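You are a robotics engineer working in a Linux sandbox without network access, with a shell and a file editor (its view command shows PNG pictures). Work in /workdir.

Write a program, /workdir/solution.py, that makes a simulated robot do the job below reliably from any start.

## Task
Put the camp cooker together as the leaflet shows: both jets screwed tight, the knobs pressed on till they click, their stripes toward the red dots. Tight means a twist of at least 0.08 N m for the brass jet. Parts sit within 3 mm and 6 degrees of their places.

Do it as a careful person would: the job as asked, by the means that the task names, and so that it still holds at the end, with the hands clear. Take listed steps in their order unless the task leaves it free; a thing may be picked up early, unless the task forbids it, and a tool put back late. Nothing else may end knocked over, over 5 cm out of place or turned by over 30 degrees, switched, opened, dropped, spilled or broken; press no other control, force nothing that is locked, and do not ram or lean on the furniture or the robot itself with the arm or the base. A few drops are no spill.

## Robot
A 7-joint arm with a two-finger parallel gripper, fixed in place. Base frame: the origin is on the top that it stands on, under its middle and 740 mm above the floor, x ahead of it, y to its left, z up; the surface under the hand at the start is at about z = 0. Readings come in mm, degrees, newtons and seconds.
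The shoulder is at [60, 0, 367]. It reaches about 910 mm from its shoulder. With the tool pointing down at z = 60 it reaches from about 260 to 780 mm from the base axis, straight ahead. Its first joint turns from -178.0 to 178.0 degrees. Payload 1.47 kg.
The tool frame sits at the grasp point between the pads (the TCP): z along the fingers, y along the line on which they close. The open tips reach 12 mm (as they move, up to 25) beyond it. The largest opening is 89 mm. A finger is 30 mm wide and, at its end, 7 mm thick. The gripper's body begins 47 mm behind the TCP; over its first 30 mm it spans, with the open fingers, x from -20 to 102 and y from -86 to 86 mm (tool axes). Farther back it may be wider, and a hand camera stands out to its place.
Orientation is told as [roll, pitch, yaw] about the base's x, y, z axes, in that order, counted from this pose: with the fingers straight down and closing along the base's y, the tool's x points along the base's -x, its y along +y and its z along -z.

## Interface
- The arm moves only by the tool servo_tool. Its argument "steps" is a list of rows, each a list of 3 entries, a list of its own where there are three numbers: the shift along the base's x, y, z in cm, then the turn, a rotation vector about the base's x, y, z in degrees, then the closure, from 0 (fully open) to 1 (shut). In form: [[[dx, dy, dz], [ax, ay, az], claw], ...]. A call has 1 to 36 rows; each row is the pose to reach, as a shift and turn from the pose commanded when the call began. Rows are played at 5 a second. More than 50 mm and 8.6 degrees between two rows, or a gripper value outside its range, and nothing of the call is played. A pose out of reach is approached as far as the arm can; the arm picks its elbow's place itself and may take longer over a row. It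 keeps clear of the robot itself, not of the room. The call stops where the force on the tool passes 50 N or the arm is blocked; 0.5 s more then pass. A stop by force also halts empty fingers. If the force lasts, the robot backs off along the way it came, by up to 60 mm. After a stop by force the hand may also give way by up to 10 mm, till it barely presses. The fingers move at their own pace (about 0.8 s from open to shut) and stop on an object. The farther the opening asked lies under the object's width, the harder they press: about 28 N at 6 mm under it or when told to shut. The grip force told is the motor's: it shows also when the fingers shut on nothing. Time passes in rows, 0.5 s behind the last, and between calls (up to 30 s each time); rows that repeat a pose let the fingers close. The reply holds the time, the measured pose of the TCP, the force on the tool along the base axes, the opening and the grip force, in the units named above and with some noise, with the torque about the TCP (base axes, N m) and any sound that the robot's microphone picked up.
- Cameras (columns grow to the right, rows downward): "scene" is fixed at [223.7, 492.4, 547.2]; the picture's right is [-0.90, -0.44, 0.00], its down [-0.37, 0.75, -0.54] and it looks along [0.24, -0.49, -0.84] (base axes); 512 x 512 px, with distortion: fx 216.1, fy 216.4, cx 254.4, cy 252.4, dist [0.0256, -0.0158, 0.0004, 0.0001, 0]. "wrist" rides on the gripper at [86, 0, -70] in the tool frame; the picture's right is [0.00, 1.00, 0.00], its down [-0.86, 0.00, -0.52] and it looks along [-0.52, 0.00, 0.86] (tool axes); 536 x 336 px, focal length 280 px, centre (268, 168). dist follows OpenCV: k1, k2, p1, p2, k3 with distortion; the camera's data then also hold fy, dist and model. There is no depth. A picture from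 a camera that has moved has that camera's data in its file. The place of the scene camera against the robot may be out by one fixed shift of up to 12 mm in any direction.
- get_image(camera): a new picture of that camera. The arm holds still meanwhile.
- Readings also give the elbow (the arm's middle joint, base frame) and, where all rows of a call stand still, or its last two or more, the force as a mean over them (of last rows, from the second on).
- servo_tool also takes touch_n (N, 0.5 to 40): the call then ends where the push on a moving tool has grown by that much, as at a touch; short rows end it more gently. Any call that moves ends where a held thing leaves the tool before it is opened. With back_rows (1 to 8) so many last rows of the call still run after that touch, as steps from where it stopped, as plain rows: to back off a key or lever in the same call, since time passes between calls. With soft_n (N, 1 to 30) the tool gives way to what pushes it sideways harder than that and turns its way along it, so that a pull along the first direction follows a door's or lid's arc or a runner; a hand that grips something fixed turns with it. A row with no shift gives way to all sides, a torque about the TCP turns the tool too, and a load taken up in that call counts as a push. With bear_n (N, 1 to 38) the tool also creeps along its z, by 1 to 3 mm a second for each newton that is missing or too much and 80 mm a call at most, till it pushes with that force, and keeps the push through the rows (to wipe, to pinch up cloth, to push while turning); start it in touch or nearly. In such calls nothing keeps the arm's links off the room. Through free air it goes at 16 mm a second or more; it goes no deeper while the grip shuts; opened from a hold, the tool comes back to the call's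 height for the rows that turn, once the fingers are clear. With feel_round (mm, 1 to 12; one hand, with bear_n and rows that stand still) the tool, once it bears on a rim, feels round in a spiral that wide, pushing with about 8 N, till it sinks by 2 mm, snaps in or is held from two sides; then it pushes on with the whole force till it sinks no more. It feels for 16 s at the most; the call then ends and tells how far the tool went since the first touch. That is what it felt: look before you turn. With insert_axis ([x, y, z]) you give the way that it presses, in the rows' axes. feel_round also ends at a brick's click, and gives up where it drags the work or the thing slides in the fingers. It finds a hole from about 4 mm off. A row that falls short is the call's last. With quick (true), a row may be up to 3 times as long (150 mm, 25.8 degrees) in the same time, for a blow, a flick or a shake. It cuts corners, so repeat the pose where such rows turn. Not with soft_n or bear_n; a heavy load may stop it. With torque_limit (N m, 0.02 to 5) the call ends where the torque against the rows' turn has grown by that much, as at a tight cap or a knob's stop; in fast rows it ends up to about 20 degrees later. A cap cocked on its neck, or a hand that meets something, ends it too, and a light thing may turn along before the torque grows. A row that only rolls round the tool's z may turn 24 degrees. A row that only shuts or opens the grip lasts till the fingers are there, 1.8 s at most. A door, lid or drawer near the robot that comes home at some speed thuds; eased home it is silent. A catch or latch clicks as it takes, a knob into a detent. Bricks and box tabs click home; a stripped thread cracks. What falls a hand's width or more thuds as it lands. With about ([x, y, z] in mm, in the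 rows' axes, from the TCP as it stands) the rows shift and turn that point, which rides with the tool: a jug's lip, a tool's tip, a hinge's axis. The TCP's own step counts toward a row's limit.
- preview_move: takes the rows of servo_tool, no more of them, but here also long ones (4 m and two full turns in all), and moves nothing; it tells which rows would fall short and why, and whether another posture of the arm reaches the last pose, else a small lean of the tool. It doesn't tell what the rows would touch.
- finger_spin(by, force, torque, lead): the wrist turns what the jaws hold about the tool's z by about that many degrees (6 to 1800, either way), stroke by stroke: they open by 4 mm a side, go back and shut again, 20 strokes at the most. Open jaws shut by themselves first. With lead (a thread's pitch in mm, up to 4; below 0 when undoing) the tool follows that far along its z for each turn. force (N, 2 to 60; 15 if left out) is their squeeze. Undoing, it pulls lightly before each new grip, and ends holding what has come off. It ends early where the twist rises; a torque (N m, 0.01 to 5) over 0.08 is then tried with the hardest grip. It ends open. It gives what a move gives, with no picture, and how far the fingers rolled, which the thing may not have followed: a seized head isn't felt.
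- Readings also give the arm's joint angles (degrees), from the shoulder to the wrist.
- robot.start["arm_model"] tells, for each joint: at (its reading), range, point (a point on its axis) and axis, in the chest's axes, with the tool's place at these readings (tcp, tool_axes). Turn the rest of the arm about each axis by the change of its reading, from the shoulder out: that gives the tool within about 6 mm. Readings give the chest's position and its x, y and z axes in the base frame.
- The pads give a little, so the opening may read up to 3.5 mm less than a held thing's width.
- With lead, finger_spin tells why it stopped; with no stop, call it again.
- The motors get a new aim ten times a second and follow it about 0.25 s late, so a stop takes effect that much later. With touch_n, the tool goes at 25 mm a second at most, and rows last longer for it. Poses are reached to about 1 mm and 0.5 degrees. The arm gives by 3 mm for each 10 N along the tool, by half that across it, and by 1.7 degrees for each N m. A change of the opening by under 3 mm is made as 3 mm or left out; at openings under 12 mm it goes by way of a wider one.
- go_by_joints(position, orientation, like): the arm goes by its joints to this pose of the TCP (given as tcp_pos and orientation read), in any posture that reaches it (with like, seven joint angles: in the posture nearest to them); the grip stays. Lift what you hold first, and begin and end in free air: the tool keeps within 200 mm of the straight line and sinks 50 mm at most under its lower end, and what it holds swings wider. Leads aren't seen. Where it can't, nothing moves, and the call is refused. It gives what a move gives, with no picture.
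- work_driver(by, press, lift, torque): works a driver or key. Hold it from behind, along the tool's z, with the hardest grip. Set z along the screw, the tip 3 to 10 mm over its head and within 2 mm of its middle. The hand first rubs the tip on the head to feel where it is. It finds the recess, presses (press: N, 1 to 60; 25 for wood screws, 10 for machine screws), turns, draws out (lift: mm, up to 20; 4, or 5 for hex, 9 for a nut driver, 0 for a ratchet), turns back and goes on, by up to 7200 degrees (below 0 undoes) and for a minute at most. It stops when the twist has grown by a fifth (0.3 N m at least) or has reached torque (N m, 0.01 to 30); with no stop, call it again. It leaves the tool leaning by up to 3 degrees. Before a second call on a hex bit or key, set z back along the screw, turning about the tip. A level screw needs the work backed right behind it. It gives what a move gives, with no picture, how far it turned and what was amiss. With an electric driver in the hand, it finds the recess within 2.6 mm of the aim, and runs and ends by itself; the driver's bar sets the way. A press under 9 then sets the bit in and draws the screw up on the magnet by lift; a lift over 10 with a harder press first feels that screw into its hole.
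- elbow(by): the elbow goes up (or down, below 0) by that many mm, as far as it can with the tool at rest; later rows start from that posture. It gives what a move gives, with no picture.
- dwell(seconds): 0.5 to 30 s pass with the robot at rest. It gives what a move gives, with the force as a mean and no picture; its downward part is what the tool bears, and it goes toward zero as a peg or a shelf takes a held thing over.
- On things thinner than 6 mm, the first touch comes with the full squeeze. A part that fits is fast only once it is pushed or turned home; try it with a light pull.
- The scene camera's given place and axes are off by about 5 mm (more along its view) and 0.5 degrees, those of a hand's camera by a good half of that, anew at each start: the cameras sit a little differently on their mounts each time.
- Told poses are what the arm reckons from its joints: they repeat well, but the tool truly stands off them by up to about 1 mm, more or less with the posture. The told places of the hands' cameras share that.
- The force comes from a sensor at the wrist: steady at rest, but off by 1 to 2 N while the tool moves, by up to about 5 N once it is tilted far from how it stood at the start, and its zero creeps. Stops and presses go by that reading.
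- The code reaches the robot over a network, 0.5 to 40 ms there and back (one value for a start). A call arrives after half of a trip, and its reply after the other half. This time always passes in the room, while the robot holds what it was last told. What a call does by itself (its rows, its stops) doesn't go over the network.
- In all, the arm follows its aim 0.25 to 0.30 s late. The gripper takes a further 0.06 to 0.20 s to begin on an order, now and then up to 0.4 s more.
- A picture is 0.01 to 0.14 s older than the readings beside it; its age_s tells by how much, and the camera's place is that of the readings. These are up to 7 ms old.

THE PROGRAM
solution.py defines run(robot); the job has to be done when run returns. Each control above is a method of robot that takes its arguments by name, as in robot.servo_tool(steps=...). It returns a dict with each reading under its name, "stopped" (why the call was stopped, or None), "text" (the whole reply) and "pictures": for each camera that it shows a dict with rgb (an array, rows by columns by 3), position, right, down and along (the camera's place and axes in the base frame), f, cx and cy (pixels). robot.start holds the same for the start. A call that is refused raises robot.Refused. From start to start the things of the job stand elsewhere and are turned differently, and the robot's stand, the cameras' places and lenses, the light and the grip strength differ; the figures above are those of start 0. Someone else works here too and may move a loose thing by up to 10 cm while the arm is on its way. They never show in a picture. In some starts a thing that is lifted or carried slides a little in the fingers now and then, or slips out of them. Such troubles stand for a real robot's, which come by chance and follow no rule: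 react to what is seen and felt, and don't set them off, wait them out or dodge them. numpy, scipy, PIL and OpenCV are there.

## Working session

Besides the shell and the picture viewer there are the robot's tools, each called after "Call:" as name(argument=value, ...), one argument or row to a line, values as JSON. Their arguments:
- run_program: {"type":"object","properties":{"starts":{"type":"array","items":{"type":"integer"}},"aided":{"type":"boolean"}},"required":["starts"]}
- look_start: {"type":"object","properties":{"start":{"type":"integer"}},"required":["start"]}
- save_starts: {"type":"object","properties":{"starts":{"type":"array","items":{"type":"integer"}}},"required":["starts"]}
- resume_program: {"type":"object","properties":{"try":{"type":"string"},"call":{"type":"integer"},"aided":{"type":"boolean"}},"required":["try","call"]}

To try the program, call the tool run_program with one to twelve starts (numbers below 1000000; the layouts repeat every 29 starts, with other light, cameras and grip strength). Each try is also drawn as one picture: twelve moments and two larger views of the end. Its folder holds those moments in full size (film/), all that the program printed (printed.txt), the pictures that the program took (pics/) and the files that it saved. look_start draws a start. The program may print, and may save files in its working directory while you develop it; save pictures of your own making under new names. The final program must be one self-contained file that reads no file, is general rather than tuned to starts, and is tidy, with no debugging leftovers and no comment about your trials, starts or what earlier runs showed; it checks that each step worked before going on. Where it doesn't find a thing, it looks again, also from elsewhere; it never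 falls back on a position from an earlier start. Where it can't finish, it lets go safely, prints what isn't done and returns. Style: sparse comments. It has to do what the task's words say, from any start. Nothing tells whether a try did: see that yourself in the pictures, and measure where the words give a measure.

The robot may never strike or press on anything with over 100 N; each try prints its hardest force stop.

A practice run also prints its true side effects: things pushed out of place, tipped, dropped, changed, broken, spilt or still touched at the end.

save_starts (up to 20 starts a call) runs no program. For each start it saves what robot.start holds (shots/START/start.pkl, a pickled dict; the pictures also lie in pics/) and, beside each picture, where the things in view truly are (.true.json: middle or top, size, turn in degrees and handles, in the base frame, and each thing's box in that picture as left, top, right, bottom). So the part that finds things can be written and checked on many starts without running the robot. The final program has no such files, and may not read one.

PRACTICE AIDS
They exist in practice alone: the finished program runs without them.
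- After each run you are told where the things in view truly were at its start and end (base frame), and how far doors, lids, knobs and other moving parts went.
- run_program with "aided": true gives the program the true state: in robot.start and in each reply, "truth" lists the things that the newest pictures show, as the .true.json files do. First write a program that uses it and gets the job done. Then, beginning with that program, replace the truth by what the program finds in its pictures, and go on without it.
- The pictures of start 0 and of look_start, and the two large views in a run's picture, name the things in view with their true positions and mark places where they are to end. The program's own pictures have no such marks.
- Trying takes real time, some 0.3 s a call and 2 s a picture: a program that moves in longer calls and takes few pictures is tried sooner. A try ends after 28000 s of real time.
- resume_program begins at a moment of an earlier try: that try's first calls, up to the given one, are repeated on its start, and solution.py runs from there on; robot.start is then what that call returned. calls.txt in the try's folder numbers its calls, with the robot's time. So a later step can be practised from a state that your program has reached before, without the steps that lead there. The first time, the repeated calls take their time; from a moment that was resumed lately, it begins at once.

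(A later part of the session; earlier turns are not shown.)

```bash
cd /workdir && sed -n 60,124p src/f_find.py
```

```text
    """Fits a part that stands about at the frame; a knob is tried in all directions."""
    spread = (5, 5, 0, 0, 0, 8 if kind.symmetry else 0)
    turns = range(0, 360, 20) if kind is KNOB else [0]
    fits = [fit(kind.shape, frame * upright(0, 0, 0, yaw), views, spread, reaches) for yaw in turns]
    return max(fits, key=lambda f: f[1] + (stripe_light(f[0], views) if kind is KNOB else 0))


def stripe_light(frame, views):
    """About 1 where the knob's white stripe shows, and 0 where it doesn't."""
    points = frame.place([[(x, 0, 25) for x in (4, 7.5, 11)], [(x, 0, 25) for x in (-4, -7.5, -11)]])
    lit, plain = np.mean([np.log(view.sample(view.rgb, view.project(points)).min(-1) + 20) for view in views], axis=0)
    return float(np.clip(lit - plain.mean(), 0, 1.2).mean())


def face_tint(place, view):
    """How much greener the face of a shield at the place is than the cooker behind it."""
    behind = -45 * np.sign(place.local(view.camera.p)[1])
    points = place.place([[(x, y, z) for x in range(-50, 51, 4)] for y, z in ((0, 44), (behind, 30))])
    red, green, _ = np.moveaxis(np.log(view.sample(view.rgb, view.project(points)) + 20), -1, 0)
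    face, cooker = (np.median(tint[seen]) if seen.any() else 0 for tint, seen in zip(green - red, view.sees(points)))
    return face - cooker


def bead_offset(place, view):
    """How far a shield's bead stands to the side of its place, or None where no bead shows."""
    asides = np.arange(-14, 14.1, 0.5)
    points = place.place([[(x, y, 82) for x in range(-64, 65, 4)] for y in asides])
    green = view.sample(tints(np.log(view.rgb + 8))['green'], view.project(points))
    merit = np.clip(np.minimum(green[7:-11], green[11:-7]) - np.maximum(green[:-18], green[18:]), -0.05, 0.1).mean(1)
    return asides[9 + merit.argmax()] if merit.max() > 0.035 else None


def bead_shift(frame, view):
    """How far along its length a held shield is from the frame, by where the green of its bead ends."""
    end, shifts = np.sign(frame.local(view.camera.p)[0]), np.arange(-14, 14, 0.1)
    points = frame.place([[(end * (70 + shift), y, 79.8) for shift in shifts] for y in (-2, 2)])
    red, green, _ = np.log(view.sample(view.rgb, view.project(points)) + 20).mean(0).T
    return end * shifts[np.cumsum(np.sign(green - red - (green - red)[-30:].mean() - 0.12)).argmax()]


Part = namedtuple('Part', 'kind frame')


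def overlap(a, b):
    along, across, _ = np.abs(a.frame.local(b.frame.p))
    return np.hypot(max(along - 70 * (a.kind is b.kind is SHIELD), 0), across) < max(min(a.kind.half), min(b.kind.half), 20)


def find_parts(top, wanted, allowed, ruled_out):
    """Up to the wanted number of each kind, from the surest down."""
    candidates = []
    for kind in {kind.name: kind for kind in wanted}.values():
        for score, frame in top.peaks(kind.sketch, {JET: 70, KNOB: 12}.get(kind, wanted.count(kind) + 4), allowed):
            views = best_views(top.views, frame.p + kind.height * UP)
            if not views or any(other.kind is kind and overlap(other, Part(kind, frame)) for other in ruled_out):
                continue
            frame, share = measure(kind, raised(frame, RACK_FLOOR * (kind is SHIELD)), views)
            if score > 0.45 - 0.1 * (share > 0.9) and share > 0.4:
                candidates.append((score * share ** 2, Part(kind, frame)))
    parts, wanted = [], list(wanted)
    for _, part in sorted(candidates, key=lambda c: -c[0]):
        if part.kind in wanted and not any(overlap(other, part) for other in parts):
            wanted.remove(part.kind)
            parts.append(part)
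    return parts
```

```bash
cd /workdir && sed -n 1,360p src/h_job.py
```

```text
# ---------------------------------------------------------------- the job

STEPS = ([(kind, upright(x, y, z, yaw)) for kinds, y, z, yaw in (
    ((JET, JET), BURNER_Y, 69, 0), ((DISH, DISH), BURNER_Y, DECK, 0), (RINGS, BURNER_Y, 57.3, 0), (CAPS, BURNER_Y, 84.7, 0),
    ((SUPPORT, SUPPORT), BURNER_Y, DECK, 0), ((KNOB, KNOB), SPINDLE_Y, 57.5, 90)) for kind, x in zip(kinds, SIDES)]
    + [(SHIELD, upright(x, y, DECK, yaw)) for x, y, yaw in SLOTS])
TIGHT = 0.08
OFFSETS = np.array([(x, y, 0) for x in np.arange(-4, 4.1, 0.4) for y in np.arange(-5.2, 5.3, 0.4)])
# A load: its kind, its frame in the tool's, its width, and the pose in which it was taken.
Load = namedtuple('Load', 'kind held width source')


class Job:
    def __init__(self, robot):
        self.robot, self.arm = robot, Arm(robot)
        self.mount, self.front, self.case, self.leaflet = np.zeros(9), facing(0), None, None
        self.loose, self.table, self.rack, self.ruled_out, self.waiting = [], [], [], [], []
        self.todo, self.done = list(STEPS), []
        self.load, self.astray = None, None
        self.lost, self.fresh, self.hemmed_in = True, False, False

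    def look(self):
        view = View(self.robot.get_image(camera='wrist')['pictures']['wrist'], self.arm.tool, self.arm.width)
        view.correct(self.mount)
        return view

    def blocks(self, without=None):
        rows = [np.array(STAND_BLOCKS + self.waiting, float)]
        rows += [blocks_at(part.kind.blocks, part.frame) for part in self.loose + self.rack if part is not without]
        if self.case:
            rows += [blocks_at(CASE_BLOCKS, self.case)] + [blocks_at(kind.blocks, self.case * seat) for kind, seat in self.done]
        if self.leaflet:
            rows.append(blocks_at(LEAFLET_BLOCKS, self.leaflet))
        return np.vstack(rows)

    def missing(self):
        """The kinds of the parts whose places aren't known."""
        kinds = [kind for kind, _ in self.todo]
        known = [part.kind for part in (*self.loose, self.load) if part] + [SHIELD] * len(self.waiting)
        return [kind for kind in kinds if kinds.count(kind) > known.count(kind)]

    def travel(self, goal):
        """A load goes slowly, low and over bare table, so that it comes to no harm if it slips."""
        arm, load, blocks = self.arm, self.load, self.blocks()
        centre, points, gait = np.zeros(3), hand_points(max(arm.width, 89 * (1 - arm.claw))), EMPTY
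        if load:
            centre, points = load.held.place(BODIES[load.kind].middle), np.vstack([points, load.held.place(load.kind.points)])
            gait = LADEN._replace(over=LADEN.over + load.kind.sag, berth=LADEN.berth + max(load.kind.half))
        elif self.astray is not None:
            blocks = np.vstack([blocks, (*self.astray[:2], 0, 0, 0, 110, ground(self.case, self.astray) + 85)])
        gait = gait._replace(floor=max([gait.floor] + [kind.height + 30 for kind in self.missing()]))
        arm.glide(route(arm.pose, eased(goal), centre, points, blocks, gait), gait.step)

    # ------------------------------------------------------------ looking round

    def look_round(self):
        """Pictures of the whole table from above: an outer arc and an inner one, which end short of the stand's post."""
        arm, views = self.arm, []
        side = 1 if polar(arm.tool.p)[1] < self.front.yaw else -1
        arm.follow(rise(arm.pose, 370))
        for radius, z, lean, span in ((470, 370, -28, 76), (390, 330, -5, -70)):
            for heading in self.front.yaw + side * np.linspace(-span, span, 5):
                arm.hop(Pose(from_polar(radius, np.clip(heading, -160, 98), z), heading, lean))
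                views.append(self.look())
        return views

    def look_from(self, pose):
        self.travel(raised(pose, max(clear_height(pose, hand_points(self.arm.width), self.blocks(), EMPTY) - pose.p[2], 0)))
        return self.look()

    def look_at(self, point):
        """Close pictures of a point from several sides."""
        bearing, side, views = polar(point)[1], -100 if twist(self.arm.pose) < -30 else 100, []
        for heading, lean, height in ((side, -10, 170), (0, -20, 190), (0, 10, 130), (-side, -10, 170)):
            R = axes(bearing + heading, lean)
            camera, sight = R @ [86, 0, -70], R @ [-0.39, 0, 0.93]
            views.append(self.look_from(Pose(point + sight * (height + camera[2]) / sight[2] - camera, bearing + heading, lean)))
        return views

    def look_at_case(self, case):
        """The pictures also tell how the camera sits on its mount."""
        views = self.look_at(case.p + DECK * UP)
        found = [(view, frame) for view in views for frame, merit in [find_case([view], [case])] if merit > 0.25]
        if len(found) < 3:
            raise Trouble('the cooker does not show clearly')
        views, frames = zip(*found)
        self.case, self.mount = calibrate(case_shape, frames, views)
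        return list(views)

    def find_cooker(self):
        """Returns the cooker's frame, and pictures of the table that are centred on the side where it stands."""
        for bearing in (self.front.yaw, 70, -90, 0):
            self.front = facing(bearing)
            views = self.look_round()
            peaks = TopView(views, self.front, (0, -550), (750, 550)).peaks(SOCKETS, 2)
            guesses = [peak * upright(0, 0, 0, yaw) * upright(0, -BURNER_Y) for _, peak in peaks for yaw in (0, 180)]
            case, merit = find_case(views, guesses + [self.case] * bool(self.case))
            if merit > 0.2:
                ahead = polar(case.p)[1] + np.clip(wrap(case.yaw + 90 - polar(case.p)[1], 180), -45, 45)
                if abs(ahead - bearing) > 20:
                    self.front = facing(ahead)
                    views = self.look_round()
                return case, views
        raise Trouble('the cooker was not found')

    def survey(self):
        """Finds the cooker, the leaflet and the parts that are still to be fitted."""
        self.arm.jaws(89)
        case, views = self.find_cooker()
        settled = self.mount.any() and close_to(case, self.case, 5, 1.5)
        self.case = self.case if settled else case
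        self.leaflet = self.find_leaflet(TopView(views, self.front, (150, -500), (850, 500)))
        if not settled:
            views += self.look_at_case(case)
            for view in views:
                view.correct(self.mount)
        top = TopView(views, self.front, (-150, -800), (850, 800))
        self.loose = find_parts(top, [kind for kind, _ in self.todo], self.open_table(top), self.ruled_out)
        self.table += [part.frame.p for part in self.loose] + [self.case.p]
        if self.leaflet:
            self.table += list(self.leaflet.place([(-200, 60, 0), (200, 60, 0)]))
        self.rack += [Part(RACK, part.frame) for part in self.loose if part.kind is SHIELD]
        self.lost, self.fresh = False, True
        if len(self.loose) == len(self.todo):
            self.astray = None

    def find_leaflet(self, top):
        x = top.cells[..., 0]
        peaks = top.peaks(LEAFLET, 1, (x > 400) & (x < 680) & self.open_table(top, leaflet=False))
        return peaks[0][1] if peaks else self.leaflet

    def open_table(self, top, leaflet=True):
        points = top.points
        taken = np.all(np.abs(self.case.local(points)[..., :2]) < [186, 110], axis=-1)
        taken |= (points[..., 0] < 130) & (np.abs(points[..., 1] - 42) < 167)
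        if leaflet and self.leaflet:
            x, y, _ = np.moveaxis(self.leaflet.local(points), -1, 0)
            taken |= (np.abs(x) < 212) & (y > 0)
        return ~taken

    def find_again(self, part, view):
        """Where the part is now; it may have been moved a little way."""
        kind = part.kind
        fits = [fit(kind.shape, part.frame * upright(0, aside), [view], (5, 5, 0, 0, 0, 6 * bool(kind.symmetry)), reaches)
                for aside in (0, -2, 2) for reaches in ((10, 7, 5, 3, 2, 1.5), (4, 3, 2, 1.5))]
        frame, share = max(fits, key=lambda found: found[1])
        unmoved = close_to(part.frame, frame, 4.5 if kind is SHIELD else 3, 2.5)
        if share > (0.42 if unmoved else 0.6) and (kind is not KNOB or stripe_light(frame, [view]) > 0.4):
            return frame
        if kind is SHIELD:
            if share > 0.3 and self.fresh:
                return frame
            raise Lost('the shields are not where they were')
        top = TopView([view], upright(*part.frame.p[:2]), (-190, -190), (190, 190))
        others = [other.frame.p for other in self.loose if other is not part]
        found = [new.frame for new in find_parts(top, [kind] * 4, self.open_table(top), self.ruled_out)
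                 if all(np.linalg.norm((new.frame.p - p)[:2]) > 15 for p in others)]
        if not found:
            self.ruled_out.append(part)
            raise Lost(f'the {kind.name} is not where it was')
        return min(found, key=lambda frame: np.linalg.norm(frame.p - part.frame.p))

    def spot(self, views, point, reach):
        (kind, seat), known = self.todo[0], self.loose + self.rack + [Part(kind, self.case * seat) for kind, seat in self.done]
        return find_stray(kind, views, point, reach, self.front, self.case, known, self.case * seat)

    def seek(self, kind, point):
        """Looks closely round a point, and again where the part seems to lie; returns (merit, frame, views)."""
        for reach in (210, 40):
            views = self.look_at(point * [1, 1, 0] + (ground(self.case, point) + 10) * UP)
            merit, frame = self.spot(views, point, reach)
            point, before = frame.place(BODIES[kind].middle) if frame else point, point
            if np.linalg.norm((point - before)[:2]) < 45:
                break
        return merit, frame, views

    def search(self, kind):
        """Finds a part that has fallen or gone missing, however it lies; one that stands ready is noted as loose."""
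        self.arm.jaws(89)
        merit, frame, views = (0, None, []) if self.astray is None else self.seek(kind, self.astray)
        if merit < 1.25:
            _, guess = self.spot(self.look_round(), self.front.place([300, 0, 0]), 800)
            if guess:
                merit, frame, views = max((merit, frame, views), self.seek(kind, guess.p), key=lambda found: found[0])
        if merit < 0.8:
            raise Trouble(f'no {kind.name} was found')
        racked = kind is SHIELD and any(np.linalg.norm(frame.p - bay.frame.p) < 45 for bay in self.rack)
        self.astray, rest = frame.place(BODIES[kind].middle), RACK_FLOOR * racked
        if frame.tilt < 9 and abs(frame.p[2] - rest) < 3.5:
            self.loose.append(Part(kind, measure(kind, upright(*frame.p[:2], rest, frame.yaw), views)[0]))
            self.astray = None
        return frame

    # ------------------------------------------------------------ taking a part

    def choose(self, kind, seat):
        parts = [part for part in self.loose if part.kind is kind]
        plans = [plan_seating(part, seat, self.blocks(part)) for part in parts]
        if kind is SHIELD and all(plan.hold is None for plan in plans):
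            plans = [plan_move(part, seat, self.blocks(part), kind.spare_holds, kind.leans) for part in parts]
        elif kind is not SHIELD and min(plan.cost for plan in plans) > 2 * DETOUR:
            plans += [plan_detour(part, seat, self.blocks(part), self.table) for part in parts]
        return min(plans, key=lambda plan: plan.cost)

    def approach(self, kind, seat):
        """Stands over a part of the kind, and returns a plan that fits where the part is seen now."""
        for _ in range(4):
            plan = self.choose(kind, seat)
            if plan.hold is None:
                return plan
            self.arm.claw = 1 - (plan.hold.width + kind.slack) / 89
            pose = outside(grasp_pose(plan.hold, plan.part.frame, plan.take, plan.lean), hand_points(plan.hold.width + kind.slack))
            self.travel(side_look(plan.part.frame) if kind is SHIELD else raised(pose, 65))
            part = Part(kind, self.find_again(plan.part, self.look()))
            self.loose = [part if other is plan.part else other for other in self.loose]
            if close_to(plan.part.frame, part.frame, 8, 10):
                return plan._replace(part=part)
        raise Trouble(f'the {kind.name} is seen in a different place each time')

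    def take(self, plan):
        kind, pose = plan.part.kind, grasp_pose(plan.hold, plan.part.frame, plan.take, plan.lean)
        if kind is SHIELD:
            self.travel(raised(pose, 70))
        way = [raised(q, kind.height - plan.hold.tips + 8) for q in (outside(pose, hand_points(self.arm.width)), pose, pose)]
        self.arm.follow(self.arm.through(way, 20))
        self.grip(plan)

    def shut(self, kind, frame, width, tolerance=2.5):
        """Shuts the fingers on a part at the frame."""
        arm = self.arm
        arm.jaws(80 * (width > 80))
        arm.play([arm.pose])
        if abs(arm.width - width) > tolerance:
            raise Trouble(f'the {kind.name} was not gripped')
        self.load = Load(kind, arm.tool.inverse() * frame, arm.width, arm.pose)

    def grip(self, plan):
        """Goes down over the part, grips it, sees how it sits in the fingers and lifts it."""
        arm, (kind, before) = self.arm, plan.part
        pose = grasp_pose(plan.hold, before, plan.take, plan.lean)
        self.loose, self.astray, self.fresh = [part for part in self.loose if part is not plan.part], before.p, False
        if arm.touch(pose, 3):
            raise Lost(f'something is in the way of the {kind.name}')
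        self.shut(kind, before, plan.hold.width)
        view = self.look()
        if kind is SHIELD:
            after, share = before * upright(bead_shift(before, view), 0), 1
        else:
            after, share = fit(kind.shape, before, [view], (1, 1, 0, 0, 0, 2 * bool(kind.symmetry)), (6, 4, 3, 2, 1.5))
        first, second, meant = view.tool.local(before.p), view.tool.local(after.p), tool_at(pose).inverse() * before
        x, _, z = first if share < 0.6 else second if abs(second[0] - first[0]) > 1.5 else (first + second) / 2
        held = arm.tool.inverse() * view.tool * Frame(np.array([x, meant.p[1], z]), meant.R)
        clear = outside(pose, np.vstack([hand_points(arm.width), held.place(kind.points)]))
        self.load = self.load._replace(held=held, source=clear)
        arm.line(raised(clear, 26 if kind is SHIELD else 5), 8)

    def let_go(self):
        """Opens a little and draws back upward; returns the frame at which the part was left."""
        arm, load = self.arm, self.load
        frame, self.load = arm.tool * load.held, None
        self.astray = frame.place(BODIES[load.kind].middle)
        arm.jaws(load.width + load.kind.slack)
        top = frame.place(load.kind.points)[:, 2].max()
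        arm.play(straight(arm.pose, raised(arm.pose, max(top + 6 - lowest(arm.pose, hand_points(arm.width)), 0)), 10))
        return frame

    def set_down(self, pose):
        self.travel(raised(pose, 40))
        self.arm.touch(raised(pose, -4), 3)
        return self.let_go()

    # ------------------------------------------------------------ fitting a part

    def pose_at(self, seat, heading, lean):
        """The tool's pose, near the given heading and lean, that stands the held part at the seat."""
        kind, held = self.load.kind, self.load.held
        R = axes(heading, lean) @ held.R
        lean -= np.degrees(np.arcsin(R[:, 2] @ unit(heading)))
        if kind.symmetry:
            heading -= wrap(Frame(seat.p, R).yaw - seat.yaw, kind.symmetry)
        return Pose(seat.p - axes(heading, lean) @ held.p, heading, lean)

    def holding(self):
        return self.load is not None and self.arm.width > max(self.load.width - 2.5, 0.8)

    def check_load(self, view):
        """The part may have slid down or swung aside in the fingers."""
        load, tool = self.load, self.arm.tool
        if not self.holding():
            raise Trouble(f'the {load.kind.name} slipped out of the fingers')
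        pads = upright(*tool.place([0, 0, 15]), self.arm.pose.heading)
        fits = [fit(load.kind.shape, raised(tool * load.held, -down), [view], (0, 1, 4, 0, 0, 0), (8, 6, 4, 3, 2, 1.5), pads)
                for down in ((0,) if load.kind is SHIELD else (0, 5, 10))]
        frame, share = max(fits, key=lambda found: found[1] + 0.2 * (found is fits[0]))
        _, aside, slide = (frame.p - tool.place(load.held.p)) @ pads.R
        self.note_slide(pads.R @ [0, aside * (share > 0.5), slide * (slide < -1)])

    def note_slide(self, way):
        self.load = self.load._replace(held=shifted(self.load.held, way @ self.arm.tool.R))

    def gauge(self, pose):
        """Feels how low a shield hangs, by setting it down across the walls of its slot."""
        arm, across = self.arm, raised(pose, SHIELD.entry)._replace(heading=pose.heading + 7)
        arm.line(raised(across, SHIELD.sag + 10))
        if not arm.touch(raised(across, -14), 1.5, 3):
            raise Trouble('the wind shield meets nothing at its slot')
        self.note_slide((across.p - arm.tool.p) * UP)
        arm.line(raised(arm.pose, 6))

    def check_case(self, view):
        start = upright(*self.case.p[:2], 0, self.case.yaw)
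        case, share = fit(case_shape, start, [view], (3, 3, 0.5, 0.05, 0.05, 0.5), (8, 5, 3, 2, 1.5))
        if share < 0.28:
            found, merit = find_case([view])
            case = found if merit > 0.15 else start
        self.case = case

    def sink(self, aim):
        """Goes down till the held part rests, giving way to a sloping mouth; returns the tool's height over the aim."""
        arm, calm = self.arm, self.arm.force
        for _ in range(5):
            if not arm.touch(raised(aim, -6), 1.0, 3.0):
                raise Trouble(f'the {self.load.kind.name} meets nothing at its seat')
            height, push = arm.tool.p[2] - aim.p[2], (arm.force - calm) * [1, 1, 0]
            if not 2 < height < self.load.kind.entry - 1.2 or np.linalg.norm(push) < 0.7:
                break
            aim = aim._replace(p=arm.tool.p - height * UP + 0.8 * push / np.linalg.norm(push))
            arm.follow([raised(aim, height)] * 2)
        return height

    def lower(self, pose):
        """Lowers the held part into its seat; where it catches, tries the likeliest offset not yet tried."""
        arm, kind = self.arm, self.load.kind
        R = turn('z', pose.heading)
        likely = np.exp(-0.5 * ((OFFSETS / [1.5, 2.5 if kind is SHIELD else 1.2, 1]) ** 2).sum(1))
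        height = kind.entry + 7
        for _ in range(16):
            aim = shifted(pose, R @ OFFSETS[likely.argmax()])
            arm.line(raised(aim, height))
            caught = self.sink(aim)
            if caught < min(kind.entry / 2, 5 + kind.sag):
                return
            reached = (arm.tool.p - pose.p) @ R
            likely *= 1 - 0.9 * np.exp(-0.5 * (((OFFSETS - reached) / [0.8, 1.5 if kind is SHIELD else 0.8, np.inf]) ** 2).sum(1))
            height = max(caught, kind.entry) + 3
            arm.follow([raised(arm.pose, height - caught)])
        raise Trouble(f'the {kind.name} does not go into its seat')

    def thread(self, pose):
        """Feels the held part onto its stud or spindle."""
        arm, kind = self.arm, self.load.kind
        for offset in ((0, 0), (3, 0), (-3, 0), (0, 3), (0, -3)):
            arm.line(shifted(pose, turn('z', pose.heading) @ [*offset, kind.entry + 4]), 8)
            found = arm.feel()
            if not self.holding():
                raise Trouble(f'the {kind.name} slipped out of the fingers')
            aside, height = np.linalg.norm((arm.tool.p - pose.p)[:2]), arm.tool.p[2] - pose.p[2]
            if found and aside < 5.5 and -4 < height < 5.5 or arm.touch(raised(arm.pose, kind.entry + 4 - height), 1.5, 8):
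```

```bash
cd /workdir && sed -n 360,701p src/h_job.py
```

```text
            if found and aside < 5.5 and -4 < height < 5.5 or arm.touch(raised(arm.pose, kind.entry + 4 - height), 1.5, 8):
                return
        raise Trouble(f'the {kind.name} does not go onto its seat')

    def screw(self, place):
        """Grips the jet by its top, so that the fingertips stay off the burner as it goes down."""
        arm, self.load, self.astray = self.arm, None, place.p

        def open_at(tips):
            arm.jaws(25)
            arm.line(Pose(np.array([*arm.pose.p[:2], place.p[2] + tips + finger_reach(16)]), arm.pose.heading, 0.0))

        for tips in (9, 7.5, 6.5, 6.5, 6.5):
            open_at(tips)
            reply = arm.read(self.robot.finger_spin(by=720, lead=1.0, torque=0.12))
            arm.aim, arm.claw = arm.tool, 1 - arm.width / 89
            if 'twist' in (reply['stopped'] or ''):
                open_at(5.5)
                if self.tighten() > 1.25 * TIGHT:
                    self.note_done()
                    arm.jaws(34)
                    return arm.follow(rise(arm.pose, arm.pose.p[2] + 40))
        raise Trouble('the jet does not get tight')

    def tighten(self):
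        """Turns the jet on in small steps, and returns the greatest twist that it bore at rest."""
        arm, borne = self.arm, 0.0
        arm.line(arm.pose._replace(heading=arm.pose.heading + max(0.0, -60 - twist(arm.pose))))
        pose, calm = arm.pose, arm.torque
        arm.jaws(0)
        for angle in np.arange(1.5, 100, 1.5):
            stopped = arm.play([pose._replace(heading=pose.heading - angle)] * 2)
            borne = max(borne, arm.torque - calm)
            if stopped or borne > 1.8 * TIGHT:
                break
        return borne

    def press(self):
        """Presses the knob on; if no click was heard, a light pull tells whether it is fast."""
        arm, pose = self.arm, self.arm.pose
        for depth in range(1, 20):
            if 'snap' in arm.heard or arm.force[2] > 41 or arm.play([raised(pose, -depth)]):
                break
        arm.line(pose, 4)
        if 'snap' not in arm.heard and not arm.touch(raised(pose, 8), 1, 6):
            raise Trouble('the knob does not click')

    def note_done(self):
        self.done.append(self.todo.pop(0))
        self.astray = None

    def seat(self, plan, seat):
        arm, kind = self.arm, plan.part.kind
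        heading = plan.seat.yaw + plan.leave + plan.hold.heading
        self.travel(raised(self.pose_at(self.case * seat, heading, plan.lean), kind.entry + kind.sag + 20))
        view = self.look()
        self.check_load(view)
        self.check_case(view)
        arm.heard, place = '', self.case * seat
        if kind is SHIELD:
            self.gauge(self.pose_at(place, heading, plan.lean))
        (self.thread if kind in (JET, KNOB) else self.lower)(self.pose_at(place, heading, plan.lean))
        if kind is JET:
            return self.screw(place)
        if kind is KNOB:
            self.press()
        self.let_go()
        self.note_done()
        arm.follow(rise(arm.pose, arm.pose.p[2] + 35))
        if kind is not KNOB and not self.looks_seated(kind, place):
            self.todo.insert(0, self.done.pop())
            self.astray = place.p
            raise Trouble(f'the {kind.name} does not seem to sit in its place')

    def looks_seated(self, kind, place):
        if kind is SHIELD:
            outward = place.R[:, 1] * np.sign((place.p - self.case.p) @ place.R[:, 1])
            return face_tint(place, self.look_from(shifted(self.arm.pose, 65 * outward))) > 0.1
        frame, share = fit(kind.shape, place, [self.look()], (3, 3, 0, 0, 0, 4 * bool(kind.symmetry)), (8, 5, 3, 2, 1.5))
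        return share > 0.4 and close_to(place, frame, 2.7, 5)

    def steady(self, seat):
        """Where a shield has tipped to one side of its slot, a finger eases its bead back."""
        arm, place, opening = self.arm, self.case * seat, 28
        plan = plan_move(Part(SHIELD, place), place, self.blocks(), [Hold(0, 0, 75, 0, opening - SHIELD.slack, 0)], SHIELD.leans)
        if plan.hold is None:
            return
        over = raised(grasp_pose(plan.hold, place, plan.take, plan.lean), 50)
        arm.claw = 1 - opening / 89
        self.travel(over)
        view, beyond, side = self.look(), 1.4, 0
        self.check_case(view)
        place = self.case * seat
        low = grasp_pose(plan.hold, place, plan.take, plan.lean)
        for _ in range(6):
            aside = bead_offset(place, view)
            if aside is None or abs(aside) < 4:
                return
            beyond, side = beyond + 0.8 * side * np.sign(aside), np.sign(aside)
            arm.line(raised(low, 15))
            if not arm.touch(low, 4):
                arm.line(shifted(low, -side * (opening / 2 - 3 + beyond) * place.R[:, 1]), 1)
                arm.line(low, 3)
            arm.line(over)
            view = self.look()

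    # ------------------------------------------------------------ setting a fallen part right

    def load_points(self):
        return np.vstack([hand_points(self.arm.width), self.load.held.place(BODIES[self.load.kind].corners)])

    def leave_on_table(self, lean, turned):
        pose = plan_rest(self.arm.tool.p, lean, turned, self.load_points(), self.blocks(), self.table)
        if pose is None:
            raise Trouble('there is no free spot on the table')
        self.travel(raised(pose, 45)._replace(lean=max(lean, -10)))
        arm, over = self.arm, self.arm.pose
        if lean < -30:
            arm.hop(over)
        arm.line(raised(pose, 20))
        arm.touch(raised(pose, -4))
        self.let_go()
        arm.line(raised(over, 30))

    def stand_up(self, part):
        arm, regrip = self.arm, plan_regrip(part, self.blocks())
        if regrip.pose is None or self.hemmed_in:
            self.hemmed_in = False
            return self.drag(part)
        arm.claw = 1 - (regrip.width + 14) / 89
        self.travel(raised(regrip.pose, BODIES[part.kind].size / 2 + 15))
        if arm.touch(regrip.pose, 2) and arm.tool.p[2] > regrip.pose.p[2] + 2.5:
            self.hemmed_in = True
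            raise Trouble(f'something is in the way of the fallen {part.kind.name}')
        self.shut(*part, regrip.width, 5)
        if arm.touch(raised(arm.pose, 12), 3, 10):
            self.let_go()
            raise Trouble(f'the fallen {part.kind.name} is caught')
        self.leave_on_table(regrip.lean, regrip.twist)

    def drag(self, part):
        """Draws a part away from what it lies against or too close to."""
        arm, (pose, way) = self.arm, plan_drag(part, self.blocks())
        arm.claw = 1.0
        self.travel(raised(pose, 30))
        arm.touch(raised(pose, -8), 1.5, 3)
        arm.wipe(shifted(arm.pose, way))
        arm.follow(rise(arm.pose, arm.pose.p[2] + 70))
        self.astray = part.frame.place(BODIES[part.kind].middle) + way

    def move_clear(self, part):
        self.loose, self.astray = [other for other in self.loose if other is not part], part.frame.p
        self.arm.jaws(89)
        merit, frame, _ = self.seek(part.kind, part.frame.p)
        if merit < 0.8:
            self.ruled_out.append(part)
            raise Lost(f'the {part.kind.name} is not where it was')
        self.drag(Part(part.kind, frame))

    def take_by_edges(self, frame, pose, side):
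        """The fingers open only just wide enough, so one first sweeps the bead along while the other rides over the plate."""
        arm, to_bead = self.arm, side * unit(pose.heading + 90)
        low = shifted(pose, 2.8 * UP + 4 * to_bead)._replace(roll=-2.0 * side)
        self.travel(raised(low, 15))
        arm.touch(low, 1.5, 3)
        arm.line(shifted(low, -7 * to_bead), 2)
        arm.line(shifted(pose, 4 * UP - 0.5 * to_bead), 2)
        arm.touch(raised(arm.pose, -8), 1, 3)
        arm.line(raised(arm.pose, 0.8))
        self.shut(SHIELD, frame, 85)
        arm.line(raised(arm.pose, 12), 3)

    def lean_on_wall(self):
        """Leans the shield that is held by its edges against the cooker, with its bead hooked over the slot's rim."""
        arm, pose, out = self.arm, wall_pose(self.case), self.case.R[:, 0]
        uphill = -6 * tool_at(pose).R[:, 1]
        self.travel(shifted(pose, 25 * UP + 20 * out))
        arm.line(shifted(pose, uphill + 8 * out), 5)
        arm.touch(shifted(pose, uphill - 8 * out), 1, 2)
        arm.touch(shifted(arm.pose, out - uphill), 1, 3)
        self.load, self.astray = None, self.case.place([WALL + 15, WALL_Y, 0])
        arm.jaws(89)
        arm.line(shifted(arm.pose, 30 * out + 2 * UP), 3)
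        arm.line(Pose(arm.pose.p + 110 * UP, pose.heading, 0.0))

    def topple(self, frame, pose, way):
        arm = self.arm
        arm.claw = 1.0
        self.travel(raised(pose, 30))
        if arm.touch(raised(pose, -10), 1.5, 3):
            arm.line(raised(arm.pose, 0.8))
        arm.touch(shifted(arm.pose, way), 4, 6)
        arm.follow(rise(arm.pose, 150))
        self.astray = frame.place(BODIES[SHIELD].middle) + way / 2

    def standing_pose(self, plan):
        held = self.load.held
        return pose_of(plan.part.frame * upright(0, 0, 0, plan.take + 180 * (held.R[0, 0] < 0)) * held.inverse())

    def regrip(self, plan):
        """Stands the held shield on the table, where the fingers keep it from falling, and takes a deep grip on its middle."""
        arm, deep = self.arm, grasp_pose(plan.hold, plan.part.frame, plan.take, plan.lean)
        arm.touch(raised(self.standing_pose(plan), -15), 1.5, 4)
        self.load, self.astray = None, plan.part.frame.p
        arm.jaws(15)
        arm.touch(raised(deep, 25), 3, 3)
        self.grip(plan)

    def try_again(self, seat):
        """Seats the shield that is still in the hand, after a new grip."""
        plan = plan_stand(self.arm.tool.p, self.case * seat, self.blocks(), self.table)
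        self.travel(raised(self.standing_pose(plan), SHIELD.sag + 10))
        self.regrip(plan)
        self.seat(plan, seat)

    def seat_leaning(self, frame, pose, plan, seat):
        """Takes the leaning shield by its bead and stands it clear of the wall for a new grip."""
        arm = self.arm
        arm.claw = 1 - 18 / 89
        self.travel(shifted(pose, -35 * tool_at(pose).R[:, 2]))
        arm.touch(pose, 1.5, 3)
        self.shut(SHIELD, frame, 6)
        arm.line(raised(pose, 8), 3)
        arm.line(raised(self.standing_pose(plan), 7), 5)
        self.regrip(plan)
        self.seat(plan, seat)

    def can_wait(self, frame, seat):
        """A shield that has fallen by the rack is left there while others can still be taken from it."""
        block = (*self.astray[:2], frame.yaw, 70, 42 * np.sin(np.radians(frame.tilt)), 3, frame.place(SHIELD.points)[:, 2].max())
        if any(np.linalg.norm(part.frame.p - self.astray) < 200 and
               plan_seating(part, self.case * seat, np.vstack([self.blocks(part), block])).hold for part in self.loose):
            self.waiting, self.astray = self.waiting + [block], None
        return self.astray is None

    def rescue_shield(self, frame, seat):
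        """Does the next thing that a fallen shield needs to get clear, lean against the cooker, and be seated from there."""
        foot, top = self.case.local(frame.place([0 * UP, 82 * UP]))
        if frame.tilt < 30 and top[0] < WALL < foot[0] - 16 and max(abs(foot[1] - WALL_Y), abs(top[1] - WALL_Y)) < 25:
            stand, resting = upright(*self.case.place([WALL + 65, 10, 0])[:2], 0, frame.yaw), raised(frame, -frame.p[2])
            plan = plan_seating(Part(SHIELD, stand), self.case * seat, self.blocks())
            pose = plan.hold and plan_bead_grip(resting, self.case, plan.take, self.blocks())
            if pose:
                return self.seat_leaning(resting, pose, plan, seat)
        push = frame.tilt < 70 and frame.p[2] < DECK / 2 and plan_topple(frame, self.blocks())
        if push:
            return self.topple(frame, *push)
        cost, pose, side = plan_edge_grip(frame, self.blocks())
        if abs(frame.tilt - 89) > 6 or cost == np.inf:
            return self.drag(Part(SHIELD, frame))
        self.take_by_edges(frame, pose, side)
        if side < 0:
            return self.leave_on_table(0.0, 100 * np.sign(twist(pose) or 1))
        self.lean_on_wall()

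    def rescue(self, kind, seat):
        frame, place = self.search(kind), self.case * seat
        off = place.inverse() * frame
        if self.astray is None:
            return
        aside = np.linalg.norm(off.place(BODIES[kind].middle)[:2])
        in_place = aside < (7.5 if kind is SHIELD else 3.5) and off.tilt < 8 and abs(wrap(off.yaw, kind.symmetry or 1)) < 6
        if in_place and kind is JET and off.p[2] < 5.5:
            self.arm.claw = 1 - 25 / 89
            self.travel(Pose(place.p + 50 * UP, polar(place.p)[1], 0.0))
            self.screw(place)
        elif in_place and kind not in (JET, KNOB) and off.p[2] < 3:
            self.note_done()
        elif kind is not SHIELD:
            self.stand_up(Part(kind, frame))
        elif not self.can_wait(frame, seat):
            self.rescue_shield(frame, seat)

    # ------------------------------------------------------------ the order of work

    def advance(self):
        """Does the next thing that the next part needs."""
        kind, seat = self.todo[0]
        if self.load:
            return self.try_again(seat)
        if self.lost:
            return self.survey()
        place = self.case * seat
        if self.waiting and self.astray is None and not (self.loose and self.choose(kind, place).hold):
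            self.astray = np.array([*self.waiting.pop()[:2], 0])
        if self.astray is not None or all(part.kind is not kind for part in self.loose):
            return self.rescue(kind, seat)
        plan = self.approach(kind, place)
        if plan.hold is None:
            return self.move_clear(plan.part)
        self.take(plan)
        if plan.seat is place:
            return self.seat(plan, seat)
        frame = self.set_down(self.pose_at(plan.seat, plan.seat.yaw + plan.leave + plan.hold.heading, plan.lean))
        self.loose, self.astray = self.loose + [Part(kind, upright(*frame.p[:2], 0, frame.yaw))], None

    def recover(self):
        """After a trouble: frees the hand, unless a shield still hangs in it."""
        self.arm.untangle()
        if not (self.holding() and self.load.kind is SHIELD and self.arm.width < 10):
            self.free_hand()

    def free_hand(self):
        """Puts down what is held, or notes where it fell, and rises."""
        arm = self.arm
        arm.untangle()
        if self.holding() and self.load.kind is SHIELD and np.linalg.norm(arm.tool.p - self.load.source.p) > 30:
            self.leave_on_table(0.0, 0.0)
        elif self.holding():
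            arm.play(rise(arm.pose, arm.pose.p[2] + 10))
            self.set_down(self.load.source)
        elif self.load:
            self.astray, self.load = arm.tool.place(self.load.held.p), None
        elif arm.claw == 1:
            arm.jaws(arm.width + 12)
        arm.play(rise(arm.pose, arm.pose.p[2] + 50 * (arm.pose.p[2] < 200)))


def run(robot):
    job, trouble, attempts = Job(robot), None, 0
    while job.todo and attempts < 18:
        left = len(job.todo)
        try:
            if trouble:
                print('Trying again:', trouble)
                job.recover()
            trouble = None
            job.advance()
        except (Trouble, robot.Refused) as error:
            trouble = error
            job.lost |= isinstance(error, Lost)
        attempts = 0 if len(job.todo) < left else attempts + 1
    try:
        job.free_hand()
        for seat in [seat for kind, seat in job.done if kind is SHIELD]:
            job.steady(seat)
    except (Trouble, robot.Refused):
        job.arm.jaws(job.arm.width + 15)
    with suppress(robot.Refused):
        job.arm.play(rise(job.arm.pose, 300))
    if job.todo:
        print('Not done:', ', '.join(kind.name for kind, _ in job.todo), f'({trouble})' if trouble else '')
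```

```bash
cd /workdir && ls -t *.py | head -12; cat t_near.py; cat dev.py | head -80; ls runs 2>/dev/null | tail -3; ls -d */ | head -20
```

```text
_tmp.py
solution.py
t_det.py
t_near2.py
t_near.py
t_cand3.py
t_cand2.py
t_cand.py
dbg.py
drill2.py
t_lean.py
t26.py
import dev,glob,json,os,numpy as np,cv2
S=dev.load(); globals().update(S)
K={k.name:k for k in (JET,DISH,*RINGS,*CAPS,SUPPORT,KNOB,SHIELD)}
def F(f): return f and Frame(np.array(f[0]),np.array(f[1]))
def job_of(d):
    j=Job.__new__(Job); j.case,j.leaflet=F(d['case']),F(d['leaflet']); j.loose=[Part(K[n],F(f)) for n,f in d['loose']]; j.waiting=[]
    j.table=[np.array(p) for p in d['table']]; j.rack=[Part(RACK,F(f)) for f in d['rack']]; j.done,j.todo=list(STEPS[:d['done']]),list(STEPS[d['done']:]); return j
import json,glob,os,cv2,numpy as np,sys
np.set_printoptions(precision=2,suppress=True,linewidth=170)
def picture(f):
    j=json.load(open(f[:-4]+'.json')); j={k:(np.array(v) if isinstance(v,list) else v) for k,v in j.items()}
    j['rgb']=cv2.imread(f)[:,:,::-1].copy(); return j
def dataset(run):
    fs=sorted(glob.glob(f'runs/{run}/pics/*wrist.png'))[1:]; log=json.load(open(f'runs/{run}/log.json'))
    T={}
    for l in log:
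        for t in l['truth']: T[(t['name'],tuple(t['centre']))]=t
    return [picture(f) for f in fs],log,list(T.values())
def load():
    g={'__name__':'sol'}
    src=''.join(open(f).read() for f in sorted(glob.glob('/workdir/src/[a-z]_*.py'))); open('/tmp/sol_dev.py','w').write(src); exec(compile(src,'/tmp/sol_dev.py','exec'),g); return g
def view_of(S,p,opening=89):
    from scipy.spatial.transform import Rotation as Rot
    cam=S['Frame'](p['position'],Rot.from_matrix(np.c_[p['right'],p['down'],p['along']]).as_matrix())
    a=np.array([-.5167,0,.8562]); inl=S['Frame'](np.array([86.4,-.75,-70.3]),np.c_[[0,1,0],np.cross(a,[0,1,0]),a])
    return S['View'](p,cam*inl.inverse(),opening)
def overlay(S,v,items,k=4,box=None,size=None,gamma=.7):
    im=(255*(np.clip(v.rgb[:,:,::-1],0,255)/255)**gamma).astype(np.uint8); im[v.free==0]=im[v.free==0]*.7+[60,0,0]
    U=[v.project(S['moved'](sh(fr.local(v.camera.p)),fr)[:,:3]) for sh,fr in items]
    if box is None:
        A=np.vstack(U); lo=np.clip(A.min(0)-8,0,[500,300]); hi=np.clip(A.max(0)+8,lo+20,[536,336]); box=(int(lo[0]),int(lo[1]),int(hi[0]),int(hi[1]))
    x0,y0,x1,y1=box
    if size: k=size/max(x1-x0,y1-y0)
    im=cv2.resize(im[y0:y1,x0:x1],None,fx=k,fy=k,interpolation=cv2.INTER_CUBIC)
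    for u in np.vstack(U) if U else []:
        if np.abs(u).max()<2000: cv2.circle(im,(int(((u[0]-x0+.5)*k-.5)*8),int(((u[1]-y0+.5)*k-.5)*8)),9,(0,0,255),-1,cv2.LINE_AA,3)
    return im
def sheet(ims,cols,out='/workdir/v/a.png'):
    h=max(i.shape[0] for i in ims); w=max(i.shape[1] for i in ims); M=np.zeros(((len(ims)+cols-1)//cols*h,cols*w,3),np.uint8)
    for k,i in enumerate(ims): M[k//cols*h:k//cols*h+i.shape[0],k%cols*w:k%cols*w+i.shape[1]]=i
    cv2.imwrite(out,M)
def shot_truth(s):
    T={}
    for f in glob.glob(f'/workdir/shots/{s}/pics/*.true.json'):
        j=json.load(open(f)); j=[v for v in j.values() if isinstance(v,list) and v and isinstance(v[0],dict)][0]
        for t in j: T[t['name'],tuple(t['centre'])]=t
    return list(T.values())
102_start148
102_start149
102_start150
cand/
pics/
runs/
shots/
src/
src_bak1/
src_bak2/
src_bak3/
src_bak4/
src_bak5/
src_bak6/
src_bak7/
src_bak8/
src_bak9/
src_v1/
start0/
v/
```

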